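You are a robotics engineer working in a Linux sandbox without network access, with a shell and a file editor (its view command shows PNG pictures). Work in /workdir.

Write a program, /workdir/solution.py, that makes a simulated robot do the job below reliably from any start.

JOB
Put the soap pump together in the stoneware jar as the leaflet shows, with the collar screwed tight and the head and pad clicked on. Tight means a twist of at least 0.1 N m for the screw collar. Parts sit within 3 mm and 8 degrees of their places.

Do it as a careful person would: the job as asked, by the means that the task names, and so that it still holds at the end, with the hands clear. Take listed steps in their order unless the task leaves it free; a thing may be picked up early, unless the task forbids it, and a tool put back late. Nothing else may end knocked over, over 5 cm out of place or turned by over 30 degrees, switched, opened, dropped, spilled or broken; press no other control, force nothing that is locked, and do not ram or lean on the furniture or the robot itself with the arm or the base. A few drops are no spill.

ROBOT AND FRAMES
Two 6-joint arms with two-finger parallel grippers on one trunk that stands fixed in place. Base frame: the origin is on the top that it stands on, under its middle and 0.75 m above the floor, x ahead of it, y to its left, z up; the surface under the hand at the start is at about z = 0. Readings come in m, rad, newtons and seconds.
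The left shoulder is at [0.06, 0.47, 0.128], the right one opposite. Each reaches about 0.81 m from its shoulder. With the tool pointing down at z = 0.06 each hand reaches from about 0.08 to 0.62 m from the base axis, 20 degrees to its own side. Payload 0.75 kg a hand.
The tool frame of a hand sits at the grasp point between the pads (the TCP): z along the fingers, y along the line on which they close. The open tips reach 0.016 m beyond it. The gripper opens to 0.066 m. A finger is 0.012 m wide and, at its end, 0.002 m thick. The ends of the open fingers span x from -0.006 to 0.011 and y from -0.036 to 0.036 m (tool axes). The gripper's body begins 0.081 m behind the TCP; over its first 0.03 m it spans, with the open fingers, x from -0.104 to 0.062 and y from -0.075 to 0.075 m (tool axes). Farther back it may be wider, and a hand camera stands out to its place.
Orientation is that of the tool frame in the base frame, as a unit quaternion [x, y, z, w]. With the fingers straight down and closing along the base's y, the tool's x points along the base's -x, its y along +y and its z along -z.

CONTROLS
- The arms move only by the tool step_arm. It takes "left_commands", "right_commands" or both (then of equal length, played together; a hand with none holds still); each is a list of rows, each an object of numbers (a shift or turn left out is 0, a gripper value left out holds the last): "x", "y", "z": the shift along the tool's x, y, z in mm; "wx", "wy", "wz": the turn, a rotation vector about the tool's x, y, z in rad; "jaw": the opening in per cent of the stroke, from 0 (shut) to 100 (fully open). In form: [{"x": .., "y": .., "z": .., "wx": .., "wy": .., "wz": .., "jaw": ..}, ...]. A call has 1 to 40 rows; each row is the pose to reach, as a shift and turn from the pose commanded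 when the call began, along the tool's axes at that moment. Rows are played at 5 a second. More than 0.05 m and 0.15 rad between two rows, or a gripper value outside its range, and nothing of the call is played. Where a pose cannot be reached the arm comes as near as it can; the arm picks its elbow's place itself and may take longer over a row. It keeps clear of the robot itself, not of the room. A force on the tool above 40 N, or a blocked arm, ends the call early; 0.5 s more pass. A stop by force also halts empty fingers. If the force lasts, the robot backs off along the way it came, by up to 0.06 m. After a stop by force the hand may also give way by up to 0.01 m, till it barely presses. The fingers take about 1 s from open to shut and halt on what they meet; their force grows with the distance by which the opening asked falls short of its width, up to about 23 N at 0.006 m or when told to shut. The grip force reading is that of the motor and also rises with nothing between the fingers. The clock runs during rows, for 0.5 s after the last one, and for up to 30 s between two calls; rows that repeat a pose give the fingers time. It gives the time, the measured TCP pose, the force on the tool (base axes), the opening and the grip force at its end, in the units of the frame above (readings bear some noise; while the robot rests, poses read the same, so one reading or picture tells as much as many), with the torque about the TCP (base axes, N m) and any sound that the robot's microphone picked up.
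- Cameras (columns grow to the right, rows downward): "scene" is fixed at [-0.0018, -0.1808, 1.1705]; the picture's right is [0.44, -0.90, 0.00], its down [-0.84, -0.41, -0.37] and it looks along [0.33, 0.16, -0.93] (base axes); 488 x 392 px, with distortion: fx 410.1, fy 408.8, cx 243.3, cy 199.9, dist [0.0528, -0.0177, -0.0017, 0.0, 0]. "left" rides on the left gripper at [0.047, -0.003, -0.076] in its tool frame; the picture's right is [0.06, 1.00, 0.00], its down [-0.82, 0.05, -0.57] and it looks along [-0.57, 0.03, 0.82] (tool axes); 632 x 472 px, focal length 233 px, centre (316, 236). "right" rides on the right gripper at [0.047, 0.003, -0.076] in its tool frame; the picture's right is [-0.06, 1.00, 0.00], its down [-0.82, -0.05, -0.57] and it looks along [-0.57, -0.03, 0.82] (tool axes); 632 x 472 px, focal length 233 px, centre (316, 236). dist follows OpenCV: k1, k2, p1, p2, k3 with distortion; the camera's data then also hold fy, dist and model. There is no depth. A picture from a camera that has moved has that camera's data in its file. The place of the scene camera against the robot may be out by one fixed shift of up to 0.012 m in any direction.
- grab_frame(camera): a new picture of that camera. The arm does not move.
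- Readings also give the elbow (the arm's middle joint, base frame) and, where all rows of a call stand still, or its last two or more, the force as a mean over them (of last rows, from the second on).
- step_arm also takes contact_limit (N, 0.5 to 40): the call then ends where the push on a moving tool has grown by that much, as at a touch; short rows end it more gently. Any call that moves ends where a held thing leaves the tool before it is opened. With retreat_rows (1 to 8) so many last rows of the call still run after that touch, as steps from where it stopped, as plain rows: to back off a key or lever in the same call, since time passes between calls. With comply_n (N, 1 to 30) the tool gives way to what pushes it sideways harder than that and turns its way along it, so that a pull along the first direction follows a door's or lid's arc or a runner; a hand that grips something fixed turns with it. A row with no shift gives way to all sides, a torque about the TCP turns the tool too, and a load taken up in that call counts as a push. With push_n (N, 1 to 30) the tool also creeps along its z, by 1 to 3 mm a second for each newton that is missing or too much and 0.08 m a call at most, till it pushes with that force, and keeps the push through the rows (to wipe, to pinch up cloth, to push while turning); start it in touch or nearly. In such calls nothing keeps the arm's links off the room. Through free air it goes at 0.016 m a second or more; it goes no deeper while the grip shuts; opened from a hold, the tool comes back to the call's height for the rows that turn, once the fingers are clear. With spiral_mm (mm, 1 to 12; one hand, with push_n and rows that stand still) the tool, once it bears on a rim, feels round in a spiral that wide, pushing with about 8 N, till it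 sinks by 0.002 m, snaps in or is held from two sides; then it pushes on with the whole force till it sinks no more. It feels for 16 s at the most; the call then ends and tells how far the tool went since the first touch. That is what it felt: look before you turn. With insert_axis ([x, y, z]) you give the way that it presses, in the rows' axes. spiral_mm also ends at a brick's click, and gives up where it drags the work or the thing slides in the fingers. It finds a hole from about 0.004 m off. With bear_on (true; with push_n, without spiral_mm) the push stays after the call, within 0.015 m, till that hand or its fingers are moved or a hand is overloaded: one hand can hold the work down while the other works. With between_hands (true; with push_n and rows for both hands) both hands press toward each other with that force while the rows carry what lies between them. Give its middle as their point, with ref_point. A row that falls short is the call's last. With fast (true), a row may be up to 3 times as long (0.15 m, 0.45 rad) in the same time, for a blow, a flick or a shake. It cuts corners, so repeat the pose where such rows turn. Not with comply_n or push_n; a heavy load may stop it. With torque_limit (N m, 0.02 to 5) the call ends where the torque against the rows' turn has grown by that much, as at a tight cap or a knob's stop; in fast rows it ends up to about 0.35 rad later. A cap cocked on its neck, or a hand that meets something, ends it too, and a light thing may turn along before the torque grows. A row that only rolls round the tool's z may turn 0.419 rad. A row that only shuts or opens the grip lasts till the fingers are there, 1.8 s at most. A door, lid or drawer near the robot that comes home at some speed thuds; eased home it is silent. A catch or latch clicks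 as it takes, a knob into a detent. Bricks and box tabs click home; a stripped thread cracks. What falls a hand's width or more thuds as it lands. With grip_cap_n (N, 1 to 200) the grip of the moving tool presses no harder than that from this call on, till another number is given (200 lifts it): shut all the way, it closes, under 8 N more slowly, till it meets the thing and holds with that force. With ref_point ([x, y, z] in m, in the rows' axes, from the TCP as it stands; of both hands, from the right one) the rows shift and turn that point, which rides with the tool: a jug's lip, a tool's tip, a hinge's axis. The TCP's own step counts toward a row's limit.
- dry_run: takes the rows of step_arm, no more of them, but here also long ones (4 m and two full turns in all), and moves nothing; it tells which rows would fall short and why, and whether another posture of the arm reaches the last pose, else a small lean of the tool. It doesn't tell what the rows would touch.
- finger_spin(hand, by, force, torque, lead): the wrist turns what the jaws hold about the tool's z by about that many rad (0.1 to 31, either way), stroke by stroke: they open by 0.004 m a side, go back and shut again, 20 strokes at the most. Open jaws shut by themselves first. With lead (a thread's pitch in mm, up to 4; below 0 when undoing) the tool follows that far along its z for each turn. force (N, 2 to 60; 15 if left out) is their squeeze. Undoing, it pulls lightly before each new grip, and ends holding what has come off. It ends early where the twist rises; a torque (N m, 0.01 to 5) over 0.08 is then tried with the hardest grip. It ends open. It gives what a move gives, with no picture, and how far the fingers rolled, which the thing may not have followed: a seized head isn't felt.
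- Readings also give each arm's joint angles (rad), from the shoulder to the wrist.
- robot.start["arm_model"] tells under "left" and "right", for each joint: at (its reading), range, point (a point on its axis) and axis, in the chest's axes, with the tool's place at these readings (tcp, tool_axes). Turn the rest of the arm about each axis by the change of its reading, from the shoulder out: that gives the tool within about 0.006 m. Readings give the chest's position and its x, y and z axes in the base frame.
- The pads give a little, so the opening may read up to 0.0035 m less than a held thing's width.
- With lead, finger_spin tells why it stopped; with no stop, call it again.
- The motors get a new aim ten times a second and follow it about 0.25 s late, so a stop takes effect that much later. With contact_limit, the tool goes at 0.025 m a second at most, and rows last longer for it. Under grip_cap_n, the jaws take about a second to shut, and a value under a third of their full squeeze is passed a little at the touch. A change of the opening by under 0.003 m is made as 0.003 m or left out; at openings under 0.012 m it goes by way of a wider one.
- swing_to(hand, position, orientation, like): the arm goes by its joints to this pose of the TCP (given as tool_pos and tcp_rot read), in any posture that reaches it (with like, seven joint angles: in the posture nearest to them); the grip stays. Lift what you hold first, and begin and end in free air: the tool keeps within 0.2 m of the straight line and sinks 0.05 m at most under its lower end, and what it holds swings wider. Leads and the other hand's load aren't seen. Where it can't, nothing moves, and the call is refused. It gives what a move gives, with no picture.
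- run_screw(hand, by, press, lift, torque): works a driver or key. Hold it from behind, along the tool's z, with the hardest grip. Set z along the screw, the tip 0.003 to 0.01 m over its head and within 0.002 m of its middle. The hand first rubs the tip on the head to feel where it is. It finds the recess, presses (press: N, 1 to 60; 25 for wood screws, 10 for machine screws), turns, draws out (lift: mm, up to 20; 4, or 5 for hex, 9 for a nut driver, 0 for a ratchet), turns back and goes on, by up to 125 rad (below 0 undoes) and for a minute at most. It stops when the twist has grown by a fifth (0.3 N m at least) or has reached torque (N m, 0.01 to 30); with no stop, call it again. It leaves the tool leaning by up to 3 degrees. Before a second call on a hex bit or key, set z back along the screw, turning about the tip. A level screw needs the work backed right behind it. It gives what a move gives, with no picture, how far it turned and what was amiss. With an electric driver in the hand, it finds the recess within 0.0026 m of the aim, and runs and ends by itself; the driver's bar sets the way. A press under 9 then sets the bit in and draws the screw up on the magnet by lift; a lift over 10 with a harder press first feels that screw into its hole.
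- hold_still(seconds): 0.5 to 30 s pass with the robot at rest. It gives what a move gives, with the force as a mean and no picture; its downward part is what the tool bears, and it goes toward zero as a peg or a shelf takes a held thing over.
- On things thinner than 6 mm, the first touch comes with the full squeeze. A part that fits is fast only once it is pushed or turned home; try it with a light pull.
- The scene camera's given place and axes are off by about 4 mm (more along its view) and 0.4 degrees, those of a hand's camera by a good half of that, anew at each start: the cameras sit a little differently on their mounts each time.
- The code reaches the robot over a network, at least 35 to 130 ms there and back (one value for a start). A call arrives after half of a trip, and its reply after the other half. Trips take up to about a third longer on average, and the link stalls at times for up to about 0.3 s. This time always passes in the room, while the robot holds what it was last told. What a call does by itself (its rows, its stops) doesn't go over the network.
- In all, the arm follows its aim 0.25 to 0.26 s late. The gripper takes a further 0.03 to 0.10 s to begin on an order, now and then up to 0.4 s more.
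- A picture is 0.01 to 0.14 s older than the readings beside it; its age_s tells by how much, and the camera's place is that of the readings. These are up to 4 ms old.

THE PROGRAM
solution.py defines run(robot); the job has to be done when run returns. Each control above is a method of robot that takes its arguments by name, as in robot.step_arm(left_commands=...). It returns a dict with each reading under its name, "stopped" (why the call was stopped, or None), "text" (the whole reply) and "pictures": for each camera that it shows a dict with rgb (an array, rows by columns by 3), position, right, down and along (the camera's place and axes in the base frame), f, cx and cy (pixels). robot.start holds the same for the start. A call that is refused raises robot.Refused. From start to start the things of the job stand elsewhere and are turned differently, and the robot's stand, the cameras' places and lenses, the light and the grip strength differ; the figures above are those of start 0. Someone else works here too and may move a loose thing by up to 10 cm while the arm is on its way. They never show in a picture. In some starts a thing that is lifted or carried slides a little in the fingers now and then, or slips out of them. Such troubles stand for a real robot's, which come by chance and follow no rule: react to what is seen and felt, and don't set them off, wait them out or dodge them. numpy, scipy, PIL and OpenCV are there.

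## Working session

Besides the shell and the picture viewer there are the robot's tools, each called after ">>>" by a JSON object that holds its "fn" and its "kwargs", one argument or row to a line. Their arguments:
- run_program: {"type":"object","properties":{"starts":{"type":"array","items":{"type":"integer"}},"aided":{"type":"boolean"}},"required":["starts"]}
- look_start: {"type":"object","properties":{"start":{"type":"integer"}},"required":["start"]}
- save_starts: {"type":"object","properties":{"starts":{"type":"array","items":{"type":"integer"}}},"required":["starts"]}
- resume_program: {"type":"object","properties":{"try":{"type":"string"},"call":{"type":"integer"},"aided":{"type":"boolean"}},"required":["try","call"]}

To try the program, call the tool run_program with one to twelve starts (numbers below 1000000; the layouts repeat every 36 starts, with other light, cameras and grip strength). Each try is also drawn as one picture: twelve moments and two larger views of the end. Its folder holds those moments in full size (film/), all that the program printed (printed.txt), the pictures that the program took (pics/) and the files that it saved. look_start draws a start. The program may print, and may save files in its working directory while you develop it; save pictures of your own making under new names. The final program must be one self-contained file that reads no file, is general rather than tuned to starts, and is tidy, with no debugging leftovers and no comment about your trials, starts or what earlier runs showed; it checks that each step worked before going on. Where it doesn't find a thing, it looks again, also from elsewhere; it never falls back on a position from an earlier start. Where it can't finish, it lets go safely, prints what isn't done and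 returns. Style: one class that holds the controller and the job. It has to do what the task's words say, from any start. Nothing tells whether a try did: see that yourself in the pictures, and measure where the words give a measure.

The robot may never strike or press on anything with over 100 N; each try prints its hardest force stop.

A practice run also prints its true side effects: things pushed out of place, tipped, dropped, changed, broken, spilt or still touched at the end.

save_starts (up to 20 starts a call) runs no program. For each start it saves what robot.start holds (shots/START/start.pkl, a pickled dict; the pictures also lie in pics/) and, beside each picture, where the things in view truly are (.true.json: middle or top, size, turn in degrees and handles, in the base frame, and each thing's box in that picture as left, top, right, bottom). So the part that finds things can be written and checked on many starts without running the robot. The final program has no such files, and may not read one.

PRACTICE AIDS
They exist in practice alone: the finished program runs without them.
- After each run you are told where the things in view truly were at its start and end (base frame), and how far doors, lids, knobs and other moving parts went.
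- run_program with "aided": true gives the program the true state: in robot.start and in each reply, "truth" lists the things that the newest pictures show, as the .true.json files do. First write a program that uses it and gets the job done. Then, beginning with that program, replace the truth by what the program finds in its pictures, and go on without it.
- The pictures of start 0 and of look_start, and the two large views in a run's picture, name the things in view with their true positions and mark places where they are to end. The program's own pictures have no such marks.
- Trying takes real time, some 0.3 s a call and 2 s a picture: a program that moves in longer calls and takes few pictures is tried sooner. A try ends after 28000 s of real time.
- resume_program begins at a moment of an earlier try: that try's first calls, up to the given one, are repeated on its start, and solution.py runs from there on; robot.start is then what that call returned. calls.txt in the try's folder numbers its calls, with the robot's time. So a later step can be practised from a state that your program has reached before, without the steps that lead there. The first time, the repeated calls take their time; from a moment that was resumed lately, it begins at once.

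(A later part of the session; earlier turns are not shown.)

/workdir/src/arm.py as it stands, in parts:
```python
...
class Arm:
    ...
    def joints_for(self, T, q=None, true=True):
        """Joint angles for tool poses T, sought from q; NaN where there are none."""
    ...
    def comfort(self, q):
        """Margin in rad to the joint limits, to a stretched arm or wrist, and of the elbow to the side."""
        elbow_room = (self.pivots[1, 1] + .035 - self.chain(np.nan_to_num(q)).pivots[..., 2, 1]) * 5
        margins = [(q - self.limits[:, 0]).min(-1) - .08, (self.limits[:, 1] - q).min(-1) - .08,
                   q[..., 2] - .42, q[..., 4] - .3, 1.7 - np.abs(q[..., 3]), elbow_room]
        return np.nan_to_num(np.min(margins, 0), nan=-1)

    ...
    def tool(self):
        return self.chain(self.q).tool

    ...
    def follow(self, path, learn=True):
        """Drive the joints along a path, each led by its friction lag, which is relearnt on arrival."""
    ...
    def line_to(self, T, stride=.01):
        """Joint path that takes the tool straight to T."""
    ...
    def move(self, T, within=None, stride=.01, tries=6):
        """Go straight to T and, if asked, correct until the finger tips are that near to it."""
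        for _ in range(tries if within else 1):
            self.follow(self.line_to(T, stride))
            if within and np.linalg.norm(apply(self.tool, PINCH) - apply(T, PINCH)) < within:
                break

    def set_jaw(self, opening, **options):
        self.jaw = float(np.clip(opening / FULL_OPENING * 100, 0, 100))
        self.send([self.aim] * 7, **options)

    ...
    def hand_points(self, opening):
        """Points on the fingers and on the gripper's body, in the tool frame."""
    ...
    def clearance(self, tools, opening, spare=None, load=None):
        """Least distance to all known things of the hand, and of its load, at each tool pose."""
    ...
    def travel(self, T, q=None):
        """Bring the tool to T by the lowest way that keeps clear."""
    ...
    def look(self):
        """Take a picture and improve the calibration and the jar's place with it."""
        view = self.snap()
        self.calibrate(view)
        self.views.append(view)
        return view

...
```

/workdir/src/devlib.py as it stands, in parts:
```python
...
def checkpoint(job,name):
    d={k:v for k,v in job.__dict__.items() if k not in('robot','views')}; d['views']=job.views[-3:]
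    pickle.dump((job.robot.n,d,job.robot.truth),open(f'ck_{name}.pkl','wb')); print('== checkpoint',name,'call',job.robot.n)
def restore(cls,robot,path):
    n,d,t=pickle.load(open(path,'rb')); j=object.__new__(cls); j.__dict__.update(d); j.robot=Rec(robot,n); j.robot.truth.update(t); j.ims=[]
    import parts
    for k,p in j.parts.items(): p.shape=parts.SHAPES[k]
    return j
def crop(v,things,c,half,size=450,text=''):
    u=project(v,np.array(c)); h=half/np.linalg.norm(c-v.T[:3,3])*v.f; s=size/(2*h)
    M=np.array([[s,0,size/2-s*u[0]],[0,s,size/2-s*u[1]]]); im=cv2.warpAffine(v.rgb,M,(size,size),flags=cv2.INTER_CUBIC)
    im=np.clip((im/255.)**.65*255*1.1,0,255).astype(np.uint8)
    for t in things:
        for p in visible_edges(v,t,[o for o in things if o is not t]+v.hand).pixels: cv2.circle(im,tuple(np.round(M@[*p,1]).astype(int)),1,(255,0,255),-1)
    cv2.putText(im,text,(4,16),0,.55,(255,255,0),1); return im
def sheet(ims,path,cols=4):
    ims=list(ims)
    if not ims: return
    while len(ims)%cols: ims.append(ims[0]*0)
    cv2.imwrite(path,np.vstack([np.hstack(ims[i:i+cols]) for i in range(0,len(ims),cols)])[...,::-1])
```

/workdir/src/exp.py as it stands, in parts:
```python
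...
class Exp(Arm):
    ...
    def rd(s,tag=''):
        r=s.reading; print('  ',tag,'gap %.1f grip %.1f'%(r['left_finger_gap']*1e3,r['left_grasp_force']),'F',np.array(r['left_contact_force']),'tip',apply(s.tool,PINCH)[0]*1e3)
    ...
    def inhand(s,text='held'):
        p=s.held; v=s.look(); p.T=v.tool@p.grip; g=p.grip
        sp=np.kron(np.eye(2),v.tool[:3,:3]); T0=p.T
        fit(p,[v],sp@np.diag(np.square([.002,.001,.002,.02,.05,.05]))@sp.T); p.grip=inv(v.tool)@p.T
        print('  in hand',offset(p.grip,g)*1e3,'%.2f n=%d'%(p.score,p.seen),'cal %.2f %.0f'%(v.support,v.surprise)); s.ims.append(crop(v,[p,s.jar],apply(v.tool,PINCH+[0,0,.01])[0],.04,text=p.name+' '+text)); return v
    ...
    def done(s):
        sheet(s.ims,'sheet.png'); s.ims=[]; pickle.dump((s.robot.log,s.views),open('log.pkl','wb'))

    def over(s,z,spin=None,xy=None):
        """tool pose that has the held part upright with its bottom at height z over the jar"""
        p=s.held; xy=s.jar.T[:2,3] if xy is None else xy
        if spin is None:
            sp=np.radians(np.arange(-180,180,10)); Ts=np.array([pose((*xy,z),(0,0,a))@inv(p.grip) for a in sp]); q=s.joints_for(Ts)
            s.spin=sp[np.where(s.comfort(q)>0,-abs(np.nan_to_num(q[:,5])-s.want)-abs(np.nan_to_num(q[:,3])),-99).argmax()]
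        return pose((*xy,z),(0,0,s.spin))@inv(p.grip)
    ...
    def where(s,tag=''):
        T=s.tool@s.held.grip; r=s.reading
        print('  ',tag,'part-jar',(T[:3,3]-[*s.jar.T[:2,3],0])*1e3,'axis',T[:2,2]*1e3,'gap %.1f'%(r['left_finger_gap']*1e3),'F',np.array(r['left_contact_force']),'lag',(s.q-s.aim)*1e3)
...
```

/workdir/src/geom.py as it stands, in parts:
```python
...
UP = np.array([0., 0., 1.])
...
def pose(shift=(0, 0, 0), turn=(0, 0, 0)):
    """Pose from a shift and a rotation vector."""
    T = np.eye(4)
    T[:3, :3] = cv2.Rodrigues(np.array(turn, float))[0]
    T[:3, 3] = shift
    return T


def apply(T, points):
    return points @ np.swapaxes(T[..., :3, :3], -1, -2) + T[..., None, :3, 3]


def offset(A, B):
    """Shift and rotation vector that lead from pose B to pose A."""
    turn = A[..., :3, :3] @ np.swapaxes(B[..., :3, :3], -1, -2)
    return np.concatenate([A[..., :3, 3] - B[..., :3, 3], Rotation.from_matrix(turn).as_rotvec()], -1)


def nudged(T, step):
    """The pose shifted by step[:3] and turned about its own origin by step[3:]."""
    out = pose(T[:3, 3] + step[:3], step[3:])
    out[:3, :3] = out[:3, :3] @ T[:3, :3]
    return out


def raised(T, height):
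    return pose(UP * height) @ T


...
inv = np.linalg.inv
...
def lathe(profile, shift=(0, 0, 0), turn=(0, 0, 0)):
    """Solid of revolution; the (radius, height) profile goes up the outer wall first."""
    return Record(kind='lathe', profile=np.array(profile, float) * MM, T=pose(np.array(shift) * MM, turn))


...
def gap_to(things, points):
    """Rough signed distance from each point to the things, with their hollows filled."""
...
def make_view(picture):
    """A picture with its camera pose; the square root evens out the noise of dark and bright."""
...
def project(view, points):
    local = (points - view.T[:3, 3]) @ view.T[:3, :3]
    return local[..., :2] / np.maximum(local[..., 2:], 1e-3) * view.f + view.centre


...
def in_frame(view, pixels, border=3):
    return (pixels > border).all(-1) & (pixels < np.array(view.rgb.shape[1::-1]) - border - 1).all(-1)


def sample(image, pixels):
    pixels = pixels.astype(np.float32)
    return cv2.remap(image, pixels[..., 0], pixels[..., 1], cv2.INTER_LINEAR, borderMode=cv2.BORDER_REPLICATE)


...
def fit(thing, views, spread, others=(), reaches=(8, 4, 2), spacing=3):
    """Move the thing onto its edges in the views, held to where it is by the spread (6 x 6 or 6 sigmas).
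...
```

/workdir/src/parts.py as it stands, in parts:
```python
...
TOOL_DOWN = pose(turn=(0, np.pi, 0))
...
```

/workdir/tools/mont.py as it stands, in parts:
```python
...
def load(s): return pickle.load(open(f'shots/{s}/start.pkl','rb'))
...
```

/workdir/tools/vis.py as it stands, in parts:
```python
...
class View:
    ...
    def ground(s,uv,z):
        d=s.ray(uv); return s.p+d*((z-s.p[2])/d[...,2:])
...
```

View /workdir/runs/019_start0/sheet.png

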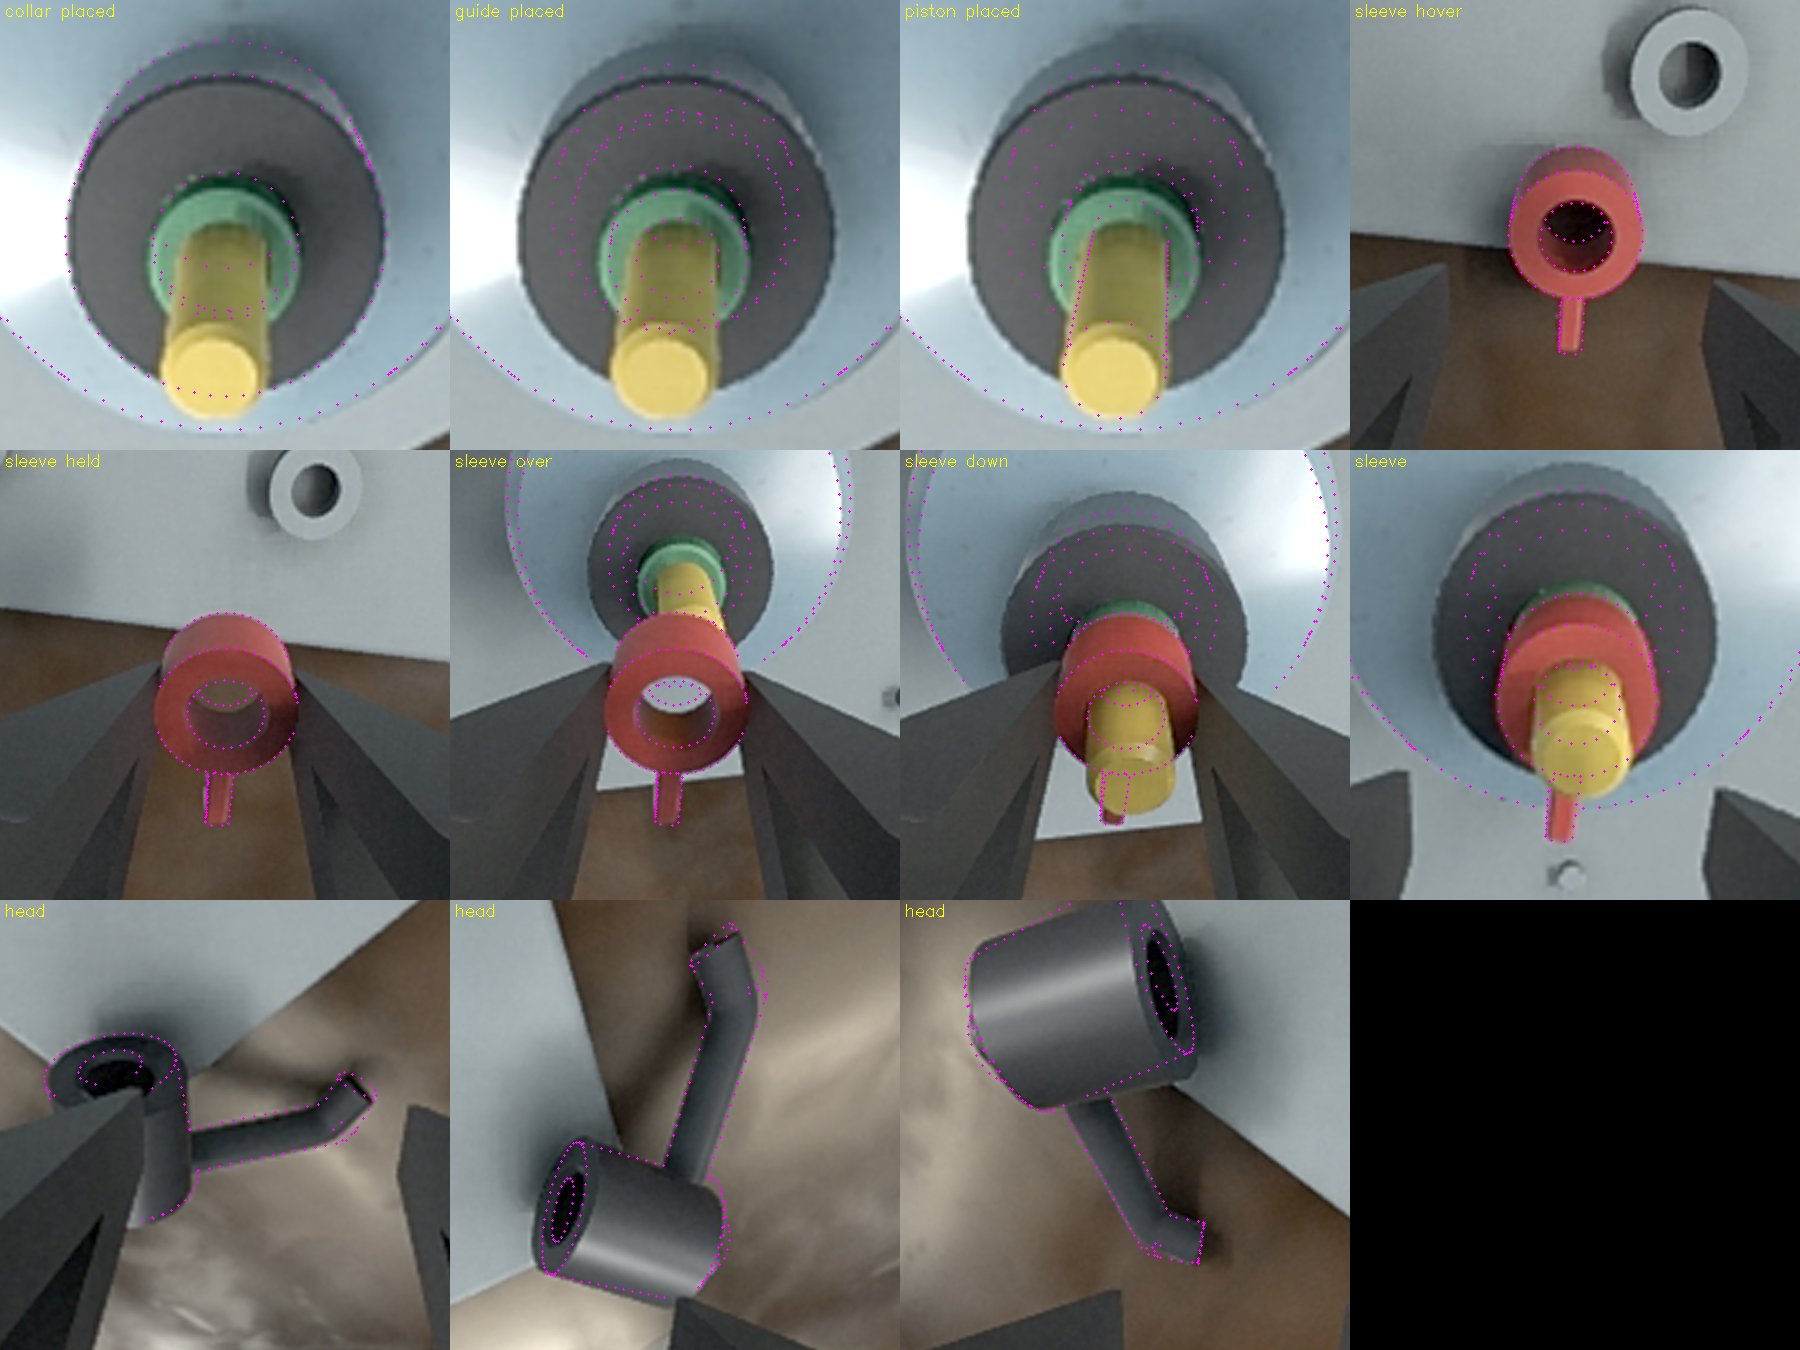

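```bash
cd /workdir
cat > tools/shapefit.py <<'E'
import sys; sys.path.insert(0,'/workdir/src')
from parts import *
from devlib import *
def views(run):
    return pickle.load(open(f'/workdir/runs/{run}/log.pkl','rb'))[1]
def tune(make,p,cases,steps=(.6,.3,.15),fixed=()):
    """cases: list of (T, views, spread, others); coordinate search on the parameters"""
    def ev(p,keep=False):
        sh=make(**p); tot=0;n=0
        for c in cases:
            t=fit(Record(shape=sh,T=c[0]),c[1],c[2],c[3],reaches=(3,2),spacing=2); tot+=t.score
            if keep: c[0]=t.T
        return tot/len(cases)
    best=ev(p,True); best=ev(p,True); print('start %.3f'%best)
    for st in steps:
        for rep in range(2):
            for k in p:
                if k in fixed: continue
                for d in (st,-st):
                    moved=False
                    while True:
                        q=dict(p); q[k]+=d
                        try: v=ev(q)
                        except Exception: v=0
                        if v>best+2e-4: p=q; ev(p,True); best=v; moved=True
                        else: break
                    if moved: break
        print('%.3f'%best,{k:round(v,2) for k,v in p.items()})
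    return p
E
cat > /tmp/a.py <<'E'
import sys; sys.path.insert(0,'/workdir/tools')
from shapefit import *
vs=views('019_start0')[-3:]
n,d,t=pickle.load(open('/workdir/runs/019_start0/ck_sleeve.pkl','rb')); h=d['parts']['head']; board=d['board']
rng=np.random.default_rng(0)
def make(r=12,h=28,ch=1,rp=4.8,hp=33,rs=4.2,zs=21.6,ls=42,lt=9,an=6,rb=5.8,cb=.6):
    return [lathe([(rb,10),(rb,cb),(rb+cb,0),(r,0),(r,h-ch),(r-ch,h),(rp,h),(rp,hp),(0,hp)]),lathe([(rs,r-1),(rs,ls)],(0,0,zs),(0,np.pi/2,0)),lathe([(rs,0),(rs,lt),(0,lt)],(ls,0,zs),(0,np.radians(90+an*10),0))]
c=[fit(Record(shape=make(),T=nudged(h.T,rng.normal(size=6)*[.002,.002,.002,.1,.1,.1])),vs,[.005]*3+[.2]*3,[board],reaches=(12,8,4,2)) for i in range(20)]
print(sorted([round(x.score,2) for x in c])); h=max(c,key=lambda x:x.score); print(h.T[:3]*1e3,[ (v.support,v.surprise) for v in vs])
cases=[[h.T,[v],[.001]*3+[.03]*3,[board]] for v in vs]
p=tune(make,dict(r=12,h=28,ch=1,rp=4.8,hp=33,rs=4.2,zs=21.6,ls=42,lt=9,an=6,rb=5.8,cb=.6),cases,fixed=('r',))
ims=[]
for c in cases:
    print(offset(c[0],h.T)*1e3)
    t=Record(shape=make(**p),T=c[0]); ims.append(crop(c[1][0],[t],apply(c[0],np.array([.015,0,.016]))[0],.042,size=600))
sheet(ims,'/workdir/view/a.png',3)
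E
time python3 /tmp/a.py
```

```text
[np.float64(0.37), np.float64(0.42), np.float64(0.46), np.float64(0.49), np.float64(0.5), np.float64(0.52), np.float64(0.56), np.float64(0.56), np.float64(0.56), np.float64(0.56), np.float64(0.56), np.float64(0.56), np.float64(0.56), np.float64(0.56), np.float64(0.56), np.float64(0.56), np.float64(0.56), np.float64(0.56), np.float64(0.56), np.float64(0.56)]
[[ 663.8  251.3  704.5  479.2]
 [ 667.2  226.7 -709.5   -8. ]
 [-338.   941.   -17.2   20.1]] [(np.float64(0.5739563945337742), np.float64(0.09505477001217667)), (np.float64(0.2911867569045288), np.float64(0.6485614007965049)), (np.float64(0.363587852376888), np.float64(0.24578982670830288))]
start 0.633
0.716 {'r': 12, 'h': 27.4, 'ch': 1, 'rp': 4.2, 'hp': 33, 'rs': 4.2, 'zs': 21.6, 'ls': 42.6, 'lt': 10.2, 'an': 5.4, 'rb': 6.4, 'cb': 1.2}
0.733 {'r': 12, 'h': 27.4, 'ch': 1, 'rp': 4.5, 'hp': 33, 'rs': 3.9, 'zs': 21.9, 'ls': 42.3, 'lt': 10.5, 'an': 4.8, 'rb': 6.1, 'cb': 1.2}
0.746 {'r': 12, 'h': 27.4, 'ch': 1, 'rp': 4.5, 'hp': 33, 'rs': 4.05, 'zs': 21.75, 'ls': 41.55, 'lt': 10.65, 'an': 4.8, 'rb': 6.1, 'cb': 1.2}
[  0.2  -0.4  -0.5 -36.8  -3.2  -6.7]
[ -0.1  -0.   -0.2 -47.7  15.4  -6.8]
[  0.2   0.1  -0.1 -26.2   9.5   1.8]
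real	0m4.933s
user	0m4.841s
sys	0m0.174s
```

View /workdir/view/a.png

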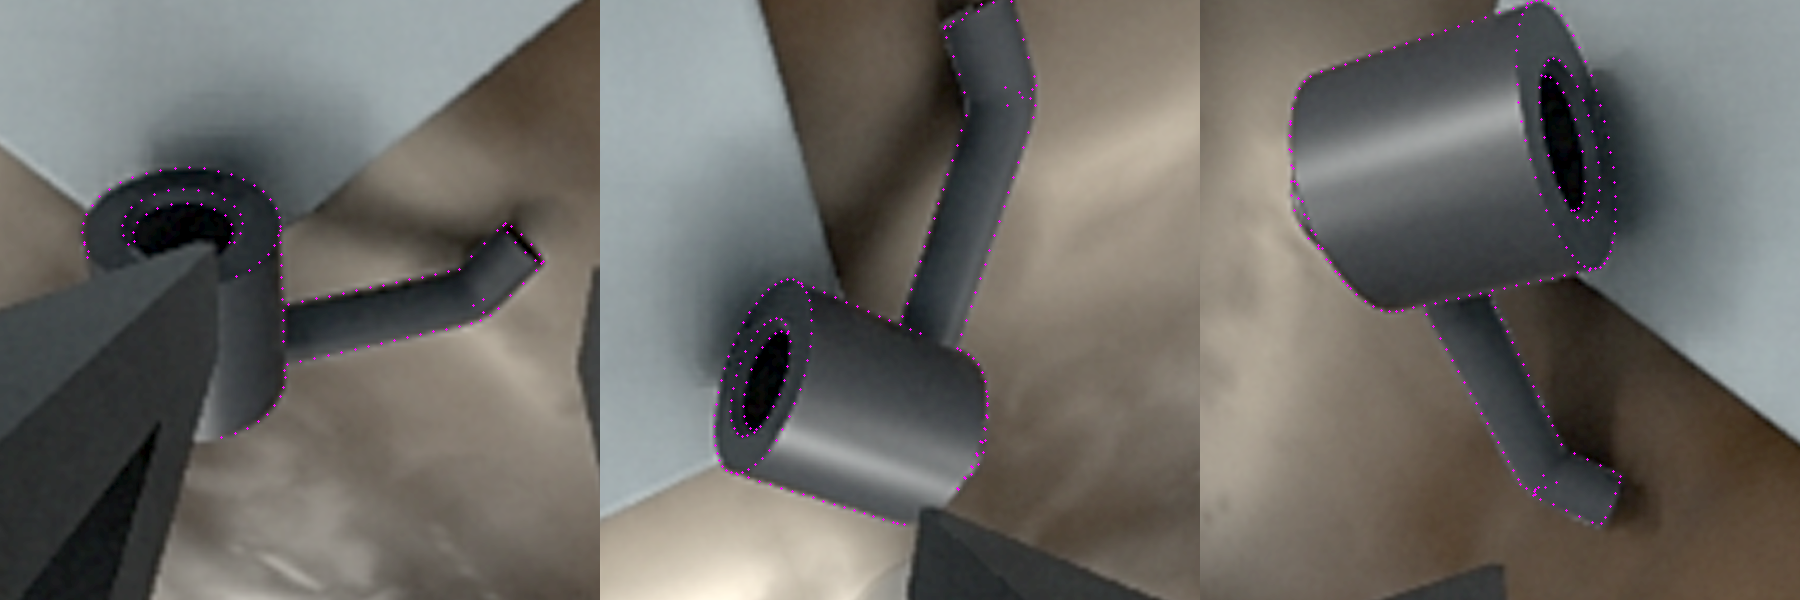

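```bash
cd /workdir; cat > /tmp/a.py <<'E'
import sys; sys.path.insert(0,'/workdir/tools')
from shapefit import *
n,d,t=pickle.load(open('/workdir/runs/019_start0/ck_sleeve.pkl','rb')); jar=d['jar']
ims=[]
for run in ('015_start0','017_start0','019_start0','013_start0','014_start0'):
  for v in views(run):
    e=v.T[:3,3]-jar.T[:3,3]; az=np.degrees(np.arctan2(e[1],e[0]))%360
    if abs(az-180)<50 and np.hypot(*e[:2])>.09:
        a,z=np.meshgrid(np.radians(np.arange(100,260,.4)),np.arange(95,0,-.4)*MM)
        P=apply(jar.T,np.stack([.052*np.cos(a),.052*np.sin(a),z],-1).reshape(-1,3)).reshape(*a.shape,3)
        u=project(v,P)
        if in_frame(v,u).mean()<.4: continue
        im=cv2.remap(v.rgb,*np.moveaxis(u.astype(np.float32),-1,0),cv2.INTER_CUBIC); cv2.putText(im,'%s az %.0f r %.0f z %.0f'%(run[:3],az,np.hypot(*e[:2])*1e3,e[2]*1e3),(4,16),0,.5,(255,255,0),1); ims.append(im)
print(len(ims)); sheet(ims[:12],'/workdir/view/a.png',4)
E
time python3 /tmp/a.py
```

```text
4
real	0m0.868s
user	0m0.990s
sys	0m0.353s
```

View /workdir/view/a.png

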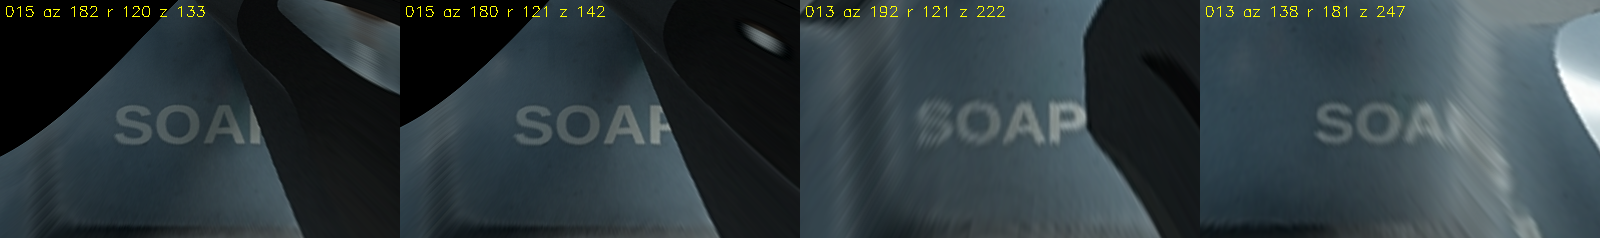

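```bash
cd /workdir; python3 - <<'E'
import re
s=open('src/parts.py').read()
a=s.index("    head=["); b=s.index("    pad=[")
s=s[:a]+"""    head=[lathe([(7.2, 0), (12, 0), (12, 27), (11, 28), (4.5, 28), (4.5, 33), (0, 33), (0, 17), (6, 17), (6, 1.2), (7.2, 0)]),
          lathe([(4.1, 11), (4.1, 42)], (0, 0, 21.8), (0, np.pi / 2, 0)),
          lathe([(4.1, 0), (4.1, 10.3), (0, 10.3)], (42, 0, 21.8), (0, np.radians(139), 0))],
"""+s[b:]
open('src/parts.py','w').write(s)
E
cat > solution.py <<'E'
import sys; sys.path.insert(0,'/workdir/src')
import exp
from exp import *
TIP=np.array([.0038,0,.0155])
def G(h,spin,lean,depth): return pose(UP*h,(0,0,spin))@TOOL_DOWN@pose(turn=(0,lean,0))@pose(UP*depth-TIP)
def run(robot):
    s=restore(Exp,robot,'/workdir/runs/019_start0/ck_sleeve.pkl')
    try:
        T=s.robot.truth; xy=s.jar.T[:2,3]; h=s.parts['head']; rng=np.random.default_rng(0)
        c=[fit(Record(shape=h.shape,T=nudged(h.T,rng.normal(size=6)*[.002,.002,.002,.1,.1,.1])),s.views,[.005]*3+[.2]*3,[s.board],reaches=(12,8,4,2)) for i in range(20)]
        h.T=max(c,key=lambda x:x.score).T
        best=[]
        for hh in (.007,.010):
          for lean in (45,52,60,70,80,90):
            for spin in range(0,360,10):
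                g=G(hh,np.radians(spin),np.radians(lean),.005); P=h.T@g; q=s.joints_for(P); cf=s.comfort(q)
                if cf<0: continue
                room=s.clearance(P,.038,spare=h); own=gap_to([Record(shape=h.shape[1:],T=np.eye(4))],apply(g,s.hand_points(.024))).min()
                if room>.001 and own>.001: best.append((lean,hh,spin,cf,room*1e3,own*1e3,g))
        for b in best[:12]: print(np.array(b[:6])*[1,1e3,1,10,1,1])
        b=max(best,key=lambda b:-b[0]/10+min(b[4],3)+min(b[5],2)); print('take',b[:6]); g=b[6]
        s.jaw=38/.66; s.travel(h.T@g@pose((0,0,-.035))); v=s.look(); T0=h.T; fit(h,[v],[.001]*3+[.03]*3,[s.board]); print(offset(h.T,T0)*1e3,h.score); s.ims.append(crop(v,[h],h.T[:3,3],.05,text='hover'))
        s.move(h.T@g@pose((0,0,-.015))); s.move(h.T@g,within=.0012); s.set_jaw(0); s.rd('shut'); s.held=h; h.grip=inv(g); s.move(raised(s.tool,.05)); s.inhand(); s.inhand()
        checkpoint(s,'head_held')
        sp=np.radians(np.arange(-180,180,10)); Ts=np.array([pose((*xy,.2),(0,0,a))@inv(h.grip) for a in sp]); q=s.joints_for(Ts); print(s.comfort(q).round(2)*100)
        s.want=q[np.argmax(s.comfort(q)),5]
        s.travel(s.over(.2)); v=s.inhand('over')
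        st=s.parts['piston']; st.T=pose((*xy,.116)); sl=s.parts['sleeve']; sl.T=pose((*xy,.147),(0,0,np.radians(166)))
        fit(st,[v],[.0003,.0003,.0003,.04,.04,.1],[sl,s.parts['collar'],h]); top=apply(st.T,UP*.062)[0]; print('stem',(top-[*xy,0])*1e3,st.score); s.ims.append(crop(v,[st,sl,h],top,.04,text='stem'))
        s.move(s.over(.182,1,top[:2]),within=.0005); s.where('aligned'); s.inhand('aligned'); s.move(s.over(.181,1,top[:2]),within=.0005)
        for z in np.arange(.177,.155,-.003):
            s.follow(s.line_to(s.over(z,1,top[:2]),.003),learn=False); s.where('to %.0f'%(z*1e3))
            if s.reading['left_contact_force'][2]>7: break
        s.inhand('down'); print(T['spout head'],T['piston']); h.T=s.tool@h.grip; s.set_jaw(.04); s.held=None; s.move(s.tool@pose((0,0,-.04))); v=s.look(); fit(h,[v],[.002]*3+[.05]*3,[sl]); s.ims.append(crop(v,[h],h.T[:3,3],.05,text='let go')); print(T['spout head'],h.T[:3]*1e3)
        checkpoint(s,'head_on')
    finally: s.done()
E
```

```text
(no output)
```

>>> {"fn": "resume_program", "kwargs": {
  "try": "019_start0",
  "call": 347,
  "aided": true
}}

```text
start 0: the program crashed; ended at 591 s after 0 calls; force stops 0; side effects: none; picture: runs/020_start0/film.png
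truly, at the start (base frame, m): neck seal middle [0.265, 0.325, 0.013], turned -90.0 degrees; pump barrel middle [0.435, 0.33, 0.039], turned -90.0 degrees; dip tube middle [0.435, 0.27, 0.04], turned -90.0 degrees; valve ball middle [0.305, 0.206, 0.014], turned 45.0 degrees; pump spring middle [0.486, 0.224, 0.021], turned 169.0 degrees; piston middle [0.265, 0.005, 0.038], turned -90.0 degrees; guide ring middle [0.286, 0.131, 0.017], turned -117.0 degrees; lock sleeve middle [0.23, 0.135, 0.014], turned -88.0 degrees; screw collar middle [0.21, -0.033, 0.017], turned -24.0 degrees; spout head middle [0.504, -0.007, 0.013], turned 45.0 degrees; thumb pad middle [0.34, 0.325, 0.013], turned -90.0 degrees; bottle cap middle [0.3, -0.33, 0.081], turned -85.0 degrees; white spray button middle [0.399, 0.446, 0.109], slid to -0.0 (shut 0.0, open 0.005); spray hood middle [0.399, 0.446, 0.106], turned -25.0 degrees; bottle cap middle [0.39, -0.335, 0.081], turned -95.0 degrees; blue spray button middle [0.461, 0.436, 0.124], slid to -0.0 (shut 0.0, open 0.005)
truly, at the end (base frame, m): valve ball middle [0.306, 0.203, 0.014], turned 41.0 degrees; piston middle [0.38, 0.169, 0.147], turned -74.0 degrees; guide ring middle [0.381, 0.169, 0.137], turned -117.0 degrees; lock sleeve middle [0.375, 0.17, 0.154], turned -104.0 degrees; screw collar middle [0.381, 0.169, 0.126], turned 168.0 degrees; spout head middle [0.504, -0.007, 0.013], turned 45.0 degrees; thumb pad middle [0.34, 0.325, 0.013], turned -90.0 degrees; dosing cup middle [0.495, -0.08, 0.024], turned -70.0 degrees; bottle cap middle [0.3, -0.33, 0.081], turned -85.0 degrees; stoneware jar middle [0.381, 0.169, 0.066], turned -102.0 degrees; jar lid middle [0.29, -0.2, 0.029], turned 0.0 degrees; medium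 travel bottle middle [0.3, -0.33, 0.043], turned -85.0 degrees; travel jar middle [0.29, -0.2, 0.016], turned 0.0 degrees; parts board middle [0.36, 0.17, 0.022], turned -90.0 degrees; bottle cap middle [0.39, -0.335, 0.081], turned -95.0 degrees; medium travel bottle middle [0.39, -0.335, 0.043], turned -95.0 degrees
truly, parts that move: white spray button slides from 0 (shut) to 5 (open) mm: -0 at the start, -0 to -0 on the way, -0 at the end; blue spray button slides from 0 (shut) to 5 (open) mm: -0 at the start, -0 to -0 on the way, -0 at the end
Traceback (most recent call last):
  File "solution.py", line 21, in run
    b=max(best,key=lambda b:-b[0]/10+min(b[4],3)+min(b[5],2)); print('take',b[:6]); g=b[6]
ValueError: max() iterable argument is empty
```

```bash
cd /workdir; cat > /tmp/a.py <<'E'
import sys; sys.path.insert(0,'/workdir/tools')
from shapefit import *
import json
s=pickle.load(open('/workdir/shots/0/start.pkl','rb')); p=s['pictures']['scene']; print({k:v for k,v in p.items() if k!='rgb'}); print({k:v for k,v in s['pictures']['left'].items() if k!='rgb'})
def scene_view(picture):
    K=np.array([[picture['f'],0,picture['cx']],[0,picture.get('fy',picture['f']),picture['cy']],[0,0,1]])
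    square=K.copy(); square[1,1]=picture['f']
    return make_view({**picture,'rgb':cv2.undistort(picture['rgb'],K,np.array(picture.get('dist',[0.]*5),float),None,square)})
ims=[]
for i in range(40):
    s=pickle.load(open(f'/workdir/shots/{i}/start.pkl','rb')); view=scene_view(s['pictures']['scene'])
    tr={t['name']:t for t in json.load(open(f'/workdir/shots/{i}/pics/000_scene.true.json'))}
    t0=time.time()
    cell=.004; x,y=np.meshgrid(np.arange(0,.8,cell),np.arange(-.5,.7,cell),indexing='ij'); ground=np.stack([x,y,x*0+BOARD_TOP],-1)
    im=sample(view.image,project(view,ground)); bright=im[...,1:].mean(-1)
    kx,ky=np.meshgrid(*[np.arange(-65,66)*cell]*2,indexing='ij'); best=[]
    for yaw in np.radians(np.arange(-90,90,3)):
        out=np.maximum(np.abs(kx*np.cos(yaw)+ky*np.sin(yaw))-BOARD_HALF[0],np.abs(ky*np.cos(yaw)-kx*np.sin(yaw))-BOARD_HALF[1])
        inner,outer=(out<0)&(out>-.02),(out>0)&(out<.02)
        m=cv2.filter2D(bright,-1,inner/inner.sum()-outer/outer.sum()); k=np.unravel_index(m.argmax(),m.shape); best.append((m[k],yaw,ground[k]))
    m,yaw,c=max(best,key=lambda b:b[0])
    B=[fit(Record(shape=BOARD,T=pose(c*[1,1,0],(0,0,yaw+f))),[view],[.01,.01,1e-5,1e-5,1e-5,.05],reaches=(4,2)) for f in (0,np.pi)]
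    b=max(B,key=lambda b:b.score); true=np.array(tr['pump barrel']['centre'][:2])-[.075,.16] if 'pump barrel' in tr else 0
    J=[fit(Record(shape=JAR,T=b.T@pose((a,c_,BOARD_TOP))),[view],[.02,.02,1e-5,1e-5,1e-5,1e-5],reaches=(6,3,2)) for a in np.arange(-.09,.1,.03) for c_ in np.arange(-.15,.16,.03)]
    j=max(J,key=lambda b:b.score)
    print(i,'%.0f'%m,'%.2f %.2f'%(B[0].score,B[1].score),(b.T[:2,3]-true)*1e3,'%.1f'%np.degrees(np.arctan2(b.T[1,0],b.T[0,0])),'jar %.2f'%j.score,(inv(b.T)@j.T)[:2,3]*1e3,'%.1fs'%(time.time()-t0),np.array(s['left_tool_pos'])*1e3)
E
time python3 /tmp/a.py
```

```text
{'position': array([-0. , -0.2,  1.2]), 'right': array([ 0.4, -0.9,  0. ]), 'down': array([-0.8, -0.4, -0.4]), 'along': array([ 0.3,  0.2, -0.9]), 'f': 410.1, 'cx': 243.3, 'cy': 199.9, 'fy': 408.8, 'dist': array([ 0.1, -0. , -0. ,  0. ,  0. ]), 'model': 'radial', 'age_s': 0.07}
{'position': array([0.2, 0.4, 0.4]), 'right': array([-0.1,  1. ,  0. ]), 'down': array([0.8, 0. , 0.6]), 'along': array([ 0.6,  0. , -0.8]), 'f': 233.3, 'cx': 316.0, 'cy': 236.0, 'age_s': 0.045}Traceback (most recent call last):
  File "/tmp/a.py", line 12, in <module>
    tr={t['name']:t for t in json.load(open(f'/workdir/shots/{i}/pics/000_scene.true.json'))}
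        ~^^^^^^^^
TypeError: string indices must be integers, not 'str'

real	0m0.411s
user	0m0.520s
sys	0m0.035s
```

```bash
cd /workdir; sed -i "s/000_scene.true.json'))}/000_scene.true.json'))['things']}/" /tmp/a.py; time python3 /tmp/a.py | tail -40
```

```text
0 71 0.82 0.70 [ 2.7 -3.1] -0.1 jar 0.51 [19.3  1.7] 0.6s [278.5 358.1 357.3]
1 81 0.83 0.73 [-5.3 -1.5] -0.1 jar 0.55 [20.   0.7] 0.7s [342.9 444.4 308.4]
2 69 0.59 0.50 [18.9 -2.7] 0.1 jar 0.46 [20.   0.7] 0.6s [303.1 352.9 334.6]
3 69 0.60 0.48 [ 2.1 -5.4] 0.1 jar 0.52 [18.8  0.1] 0.6s [336.5 459.3 314. ]
4 84 0.78 0.69 [-5.9 -7.5] 0.3 jar 0.52 [18.2  1.6] 0.6s [272.1 385.7 363.8]
5 67 0.68 0.62 [6.7 7.6] -0.0 jar 0.50 [20.4  2.1] 0.6s [242.2 341.6 365. ]
6 67 0.79 0.70 [-9.7  2.8] -0.0 jar 0.55 [19.5  2.1] 0.6s [284.7 307.5 322.1]
7 72 0.77 0.67 [3.8 5.1] -0.0 jar 0.57 [19.9  1.3] 0.7s [246.3 338.3 365.3]
8 79 0.83 0.74 [ 2.5 -5.7] 0.2 jar 0.57 [20.1  1.6] 0.7s [314.7 333.  281.2]
9 68 0.61 0.56 [13.2 10.8] -0.1 jar 0.53 [19.4  2.9] 0.6s [368.1 468.3 258.6]
10 72 0.68 0.59 [-0.5 10.1] 0.0 jar 0.54 [20.5  1. ] 0.6s [349.1 486.2 259.4]
11 68 0.42 0.44 [440.2  53.3] -180.0 jar 0.34 [-44.5 136.2] 0.6s [295.5 296.9 344.4]
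12 75 0.72 0.62 [ 8.3 -7.9] 0.4 jar 0.54 [19.6  2.8] 0.6s [299.8 332.7 290.8]
13 77 0.85 0.75 [-1.5 -2.4] -0.3 jar 0.51 [17.9  0.5] 0.6s [284.7 433.2 354.5]
14 74 0.71 0.61 [7.5 6.9] 0.0 jar 0.46 [19.   2.2] 0.6s [231.4 349.7 384.9]
15 66 0.69 0.60 [-0.1 24.6] 0.1 jar 0.49 [19.7  2.5] 0.6s [276.4 314.9 335.4]
16 71 0.75 0.65 [11.  -0.8] 0.1 jar 0.54 [19.3  2.1] 0.6s [273.3 401.7 311.5]
17 68 0.85 0.75 [-5.2 -0.2] 0.5 jar 0.49 [19.5  1.3] 0.6s [308.4 324.3 347.3]
18 70 0.73 0.65 [5.  3.7] -0.2 jar 0.56 [19.6  0.6] 0.7s [304.6 366.4 280.5]
19 87 0.82 0.71 [-12.6   1.1] 0.1 jar 0.54 [19.8  1. ] 0.6s [399.4 430.8 258.7]
20 74 0.83 0.74 [11.  -5.3] -0.3 jar 0.54 [19.5  2.3] 0.6s [302.4 389.6 281.3]
21 76 0.83 0.73 [-5.3  8.8] -0.2 jar 0.53 [19.5  1.3] 0.6s [351.5 466.5 259.3]
22 70 0.67 0.56 [15.2 -4.4] 0.6 jar 0.55 [19.5  1. ] 0.6s [321.6 479.7 322.1]
23 64 0.79 0.70 [-1.3  1.1] -0.3 jar 0.50 [19.9  1.6] 0.6s [326.3 403.6 259.8]
24 70 0.60 0.52 [ 2.8 -8.9] -0.3 jar 0.53 [19.3  1.3] 0.6s [308.2 431.5 316.9]
25 77 0.67 0.61 [-2.5  4.7] -0.2 jar 0.58 [20.7  0.4] 0.6s [326.  374.9 259.7]
26 65 0.65 0.56 [-9.5  6.9] 0.3 jar 0.46 [20.7  2.5] 0.7s [321.8 403.8 318.6]
27 75 0.82 0.70 [-1.  -7.5] -0.4 jar 0.54 [19.3  1.9] 0.6s [308.4 385.2 287.9]
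28 67 0.64 0.56 [11.9 -1.9] 0.1 jar 0.54 [20.   1.1] 0.7s [355.4 400.2 285.7]
29 75 0.71 0.61 [-1.7  0.9] 0.0 jar 0.49 [19.2  0.8] 0.6s [281.8 310.7 350. ]
30 75 0.61 0.54 [5.3 8.3] -0.1 jar 0.52 [19.8  0.7] 0.7s [319.4 462.4 351.2]
31 69 0.79 0.67 [-2.7 -3.4] 0.1 jar 0.58 [19.9  0.6] 0.7s [244.  340.3 366.1]
32 73 0.63 0.54 [16.   4.1] 0.0 jar 0.46 [19.2  0.6] 0.6s [334.9 421.8 309.1]
33 71 0.80 0.70 [8.2 2.4] 0.0 jar 0.56 [19.7  1.9] 0.7s [355.6 454.  293.1]
34 76 0.73 0.65 [ 4.7 12.9] 0.0 jar 0.52 [20.6  0.7] 0.6s [309.3 362.3 307.7]
35 78 0.76 0.65 [ 2.8 -7. ] -0.0 jar 0.50 [20.1  0.8] 0.7s [317.9 411.  321.2]
36 79 0.85 0.74 [3.3 8.5] -0.4 jar 0.55 [19.9 -0.3] 0.7s [357.9 434.3 285.1]
37 66 0.69 0.61 [-1.3  1.4] -0.1 jar 0.46 [20.   2.4] 0.7s [267.  376.6 379.3]
38 66 0.80 0.71 [-3.4  9.2] 0.5 jar 0.51 [19.4  1.2] 0.6s [330.3 358.3 306.1]
39 73 0.77 0.68 [-8.8  7.3] -0.2 jar 0.55 [19.6  1.3] 0.6s [272.3 318.5 352.2]
real	0m26.169s
user	0m26.249s
sys	0m0.137s
```

```bash
cd /workdir; python3 - <<'E'
import cv2,numpy as np
ims=[cv2.imread(f'shots/{i}/pics/000_scene.png') for i in (11,2,15)]
print([i.shape for i in ims])
cv2.imwrite('view/a.png',np.hstack([cv2.resize(i,(610,490)) for i in ims]))
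E
```

```text
[(392, 488, 3), (392, 488, 3), (392, 488, 3)]
```

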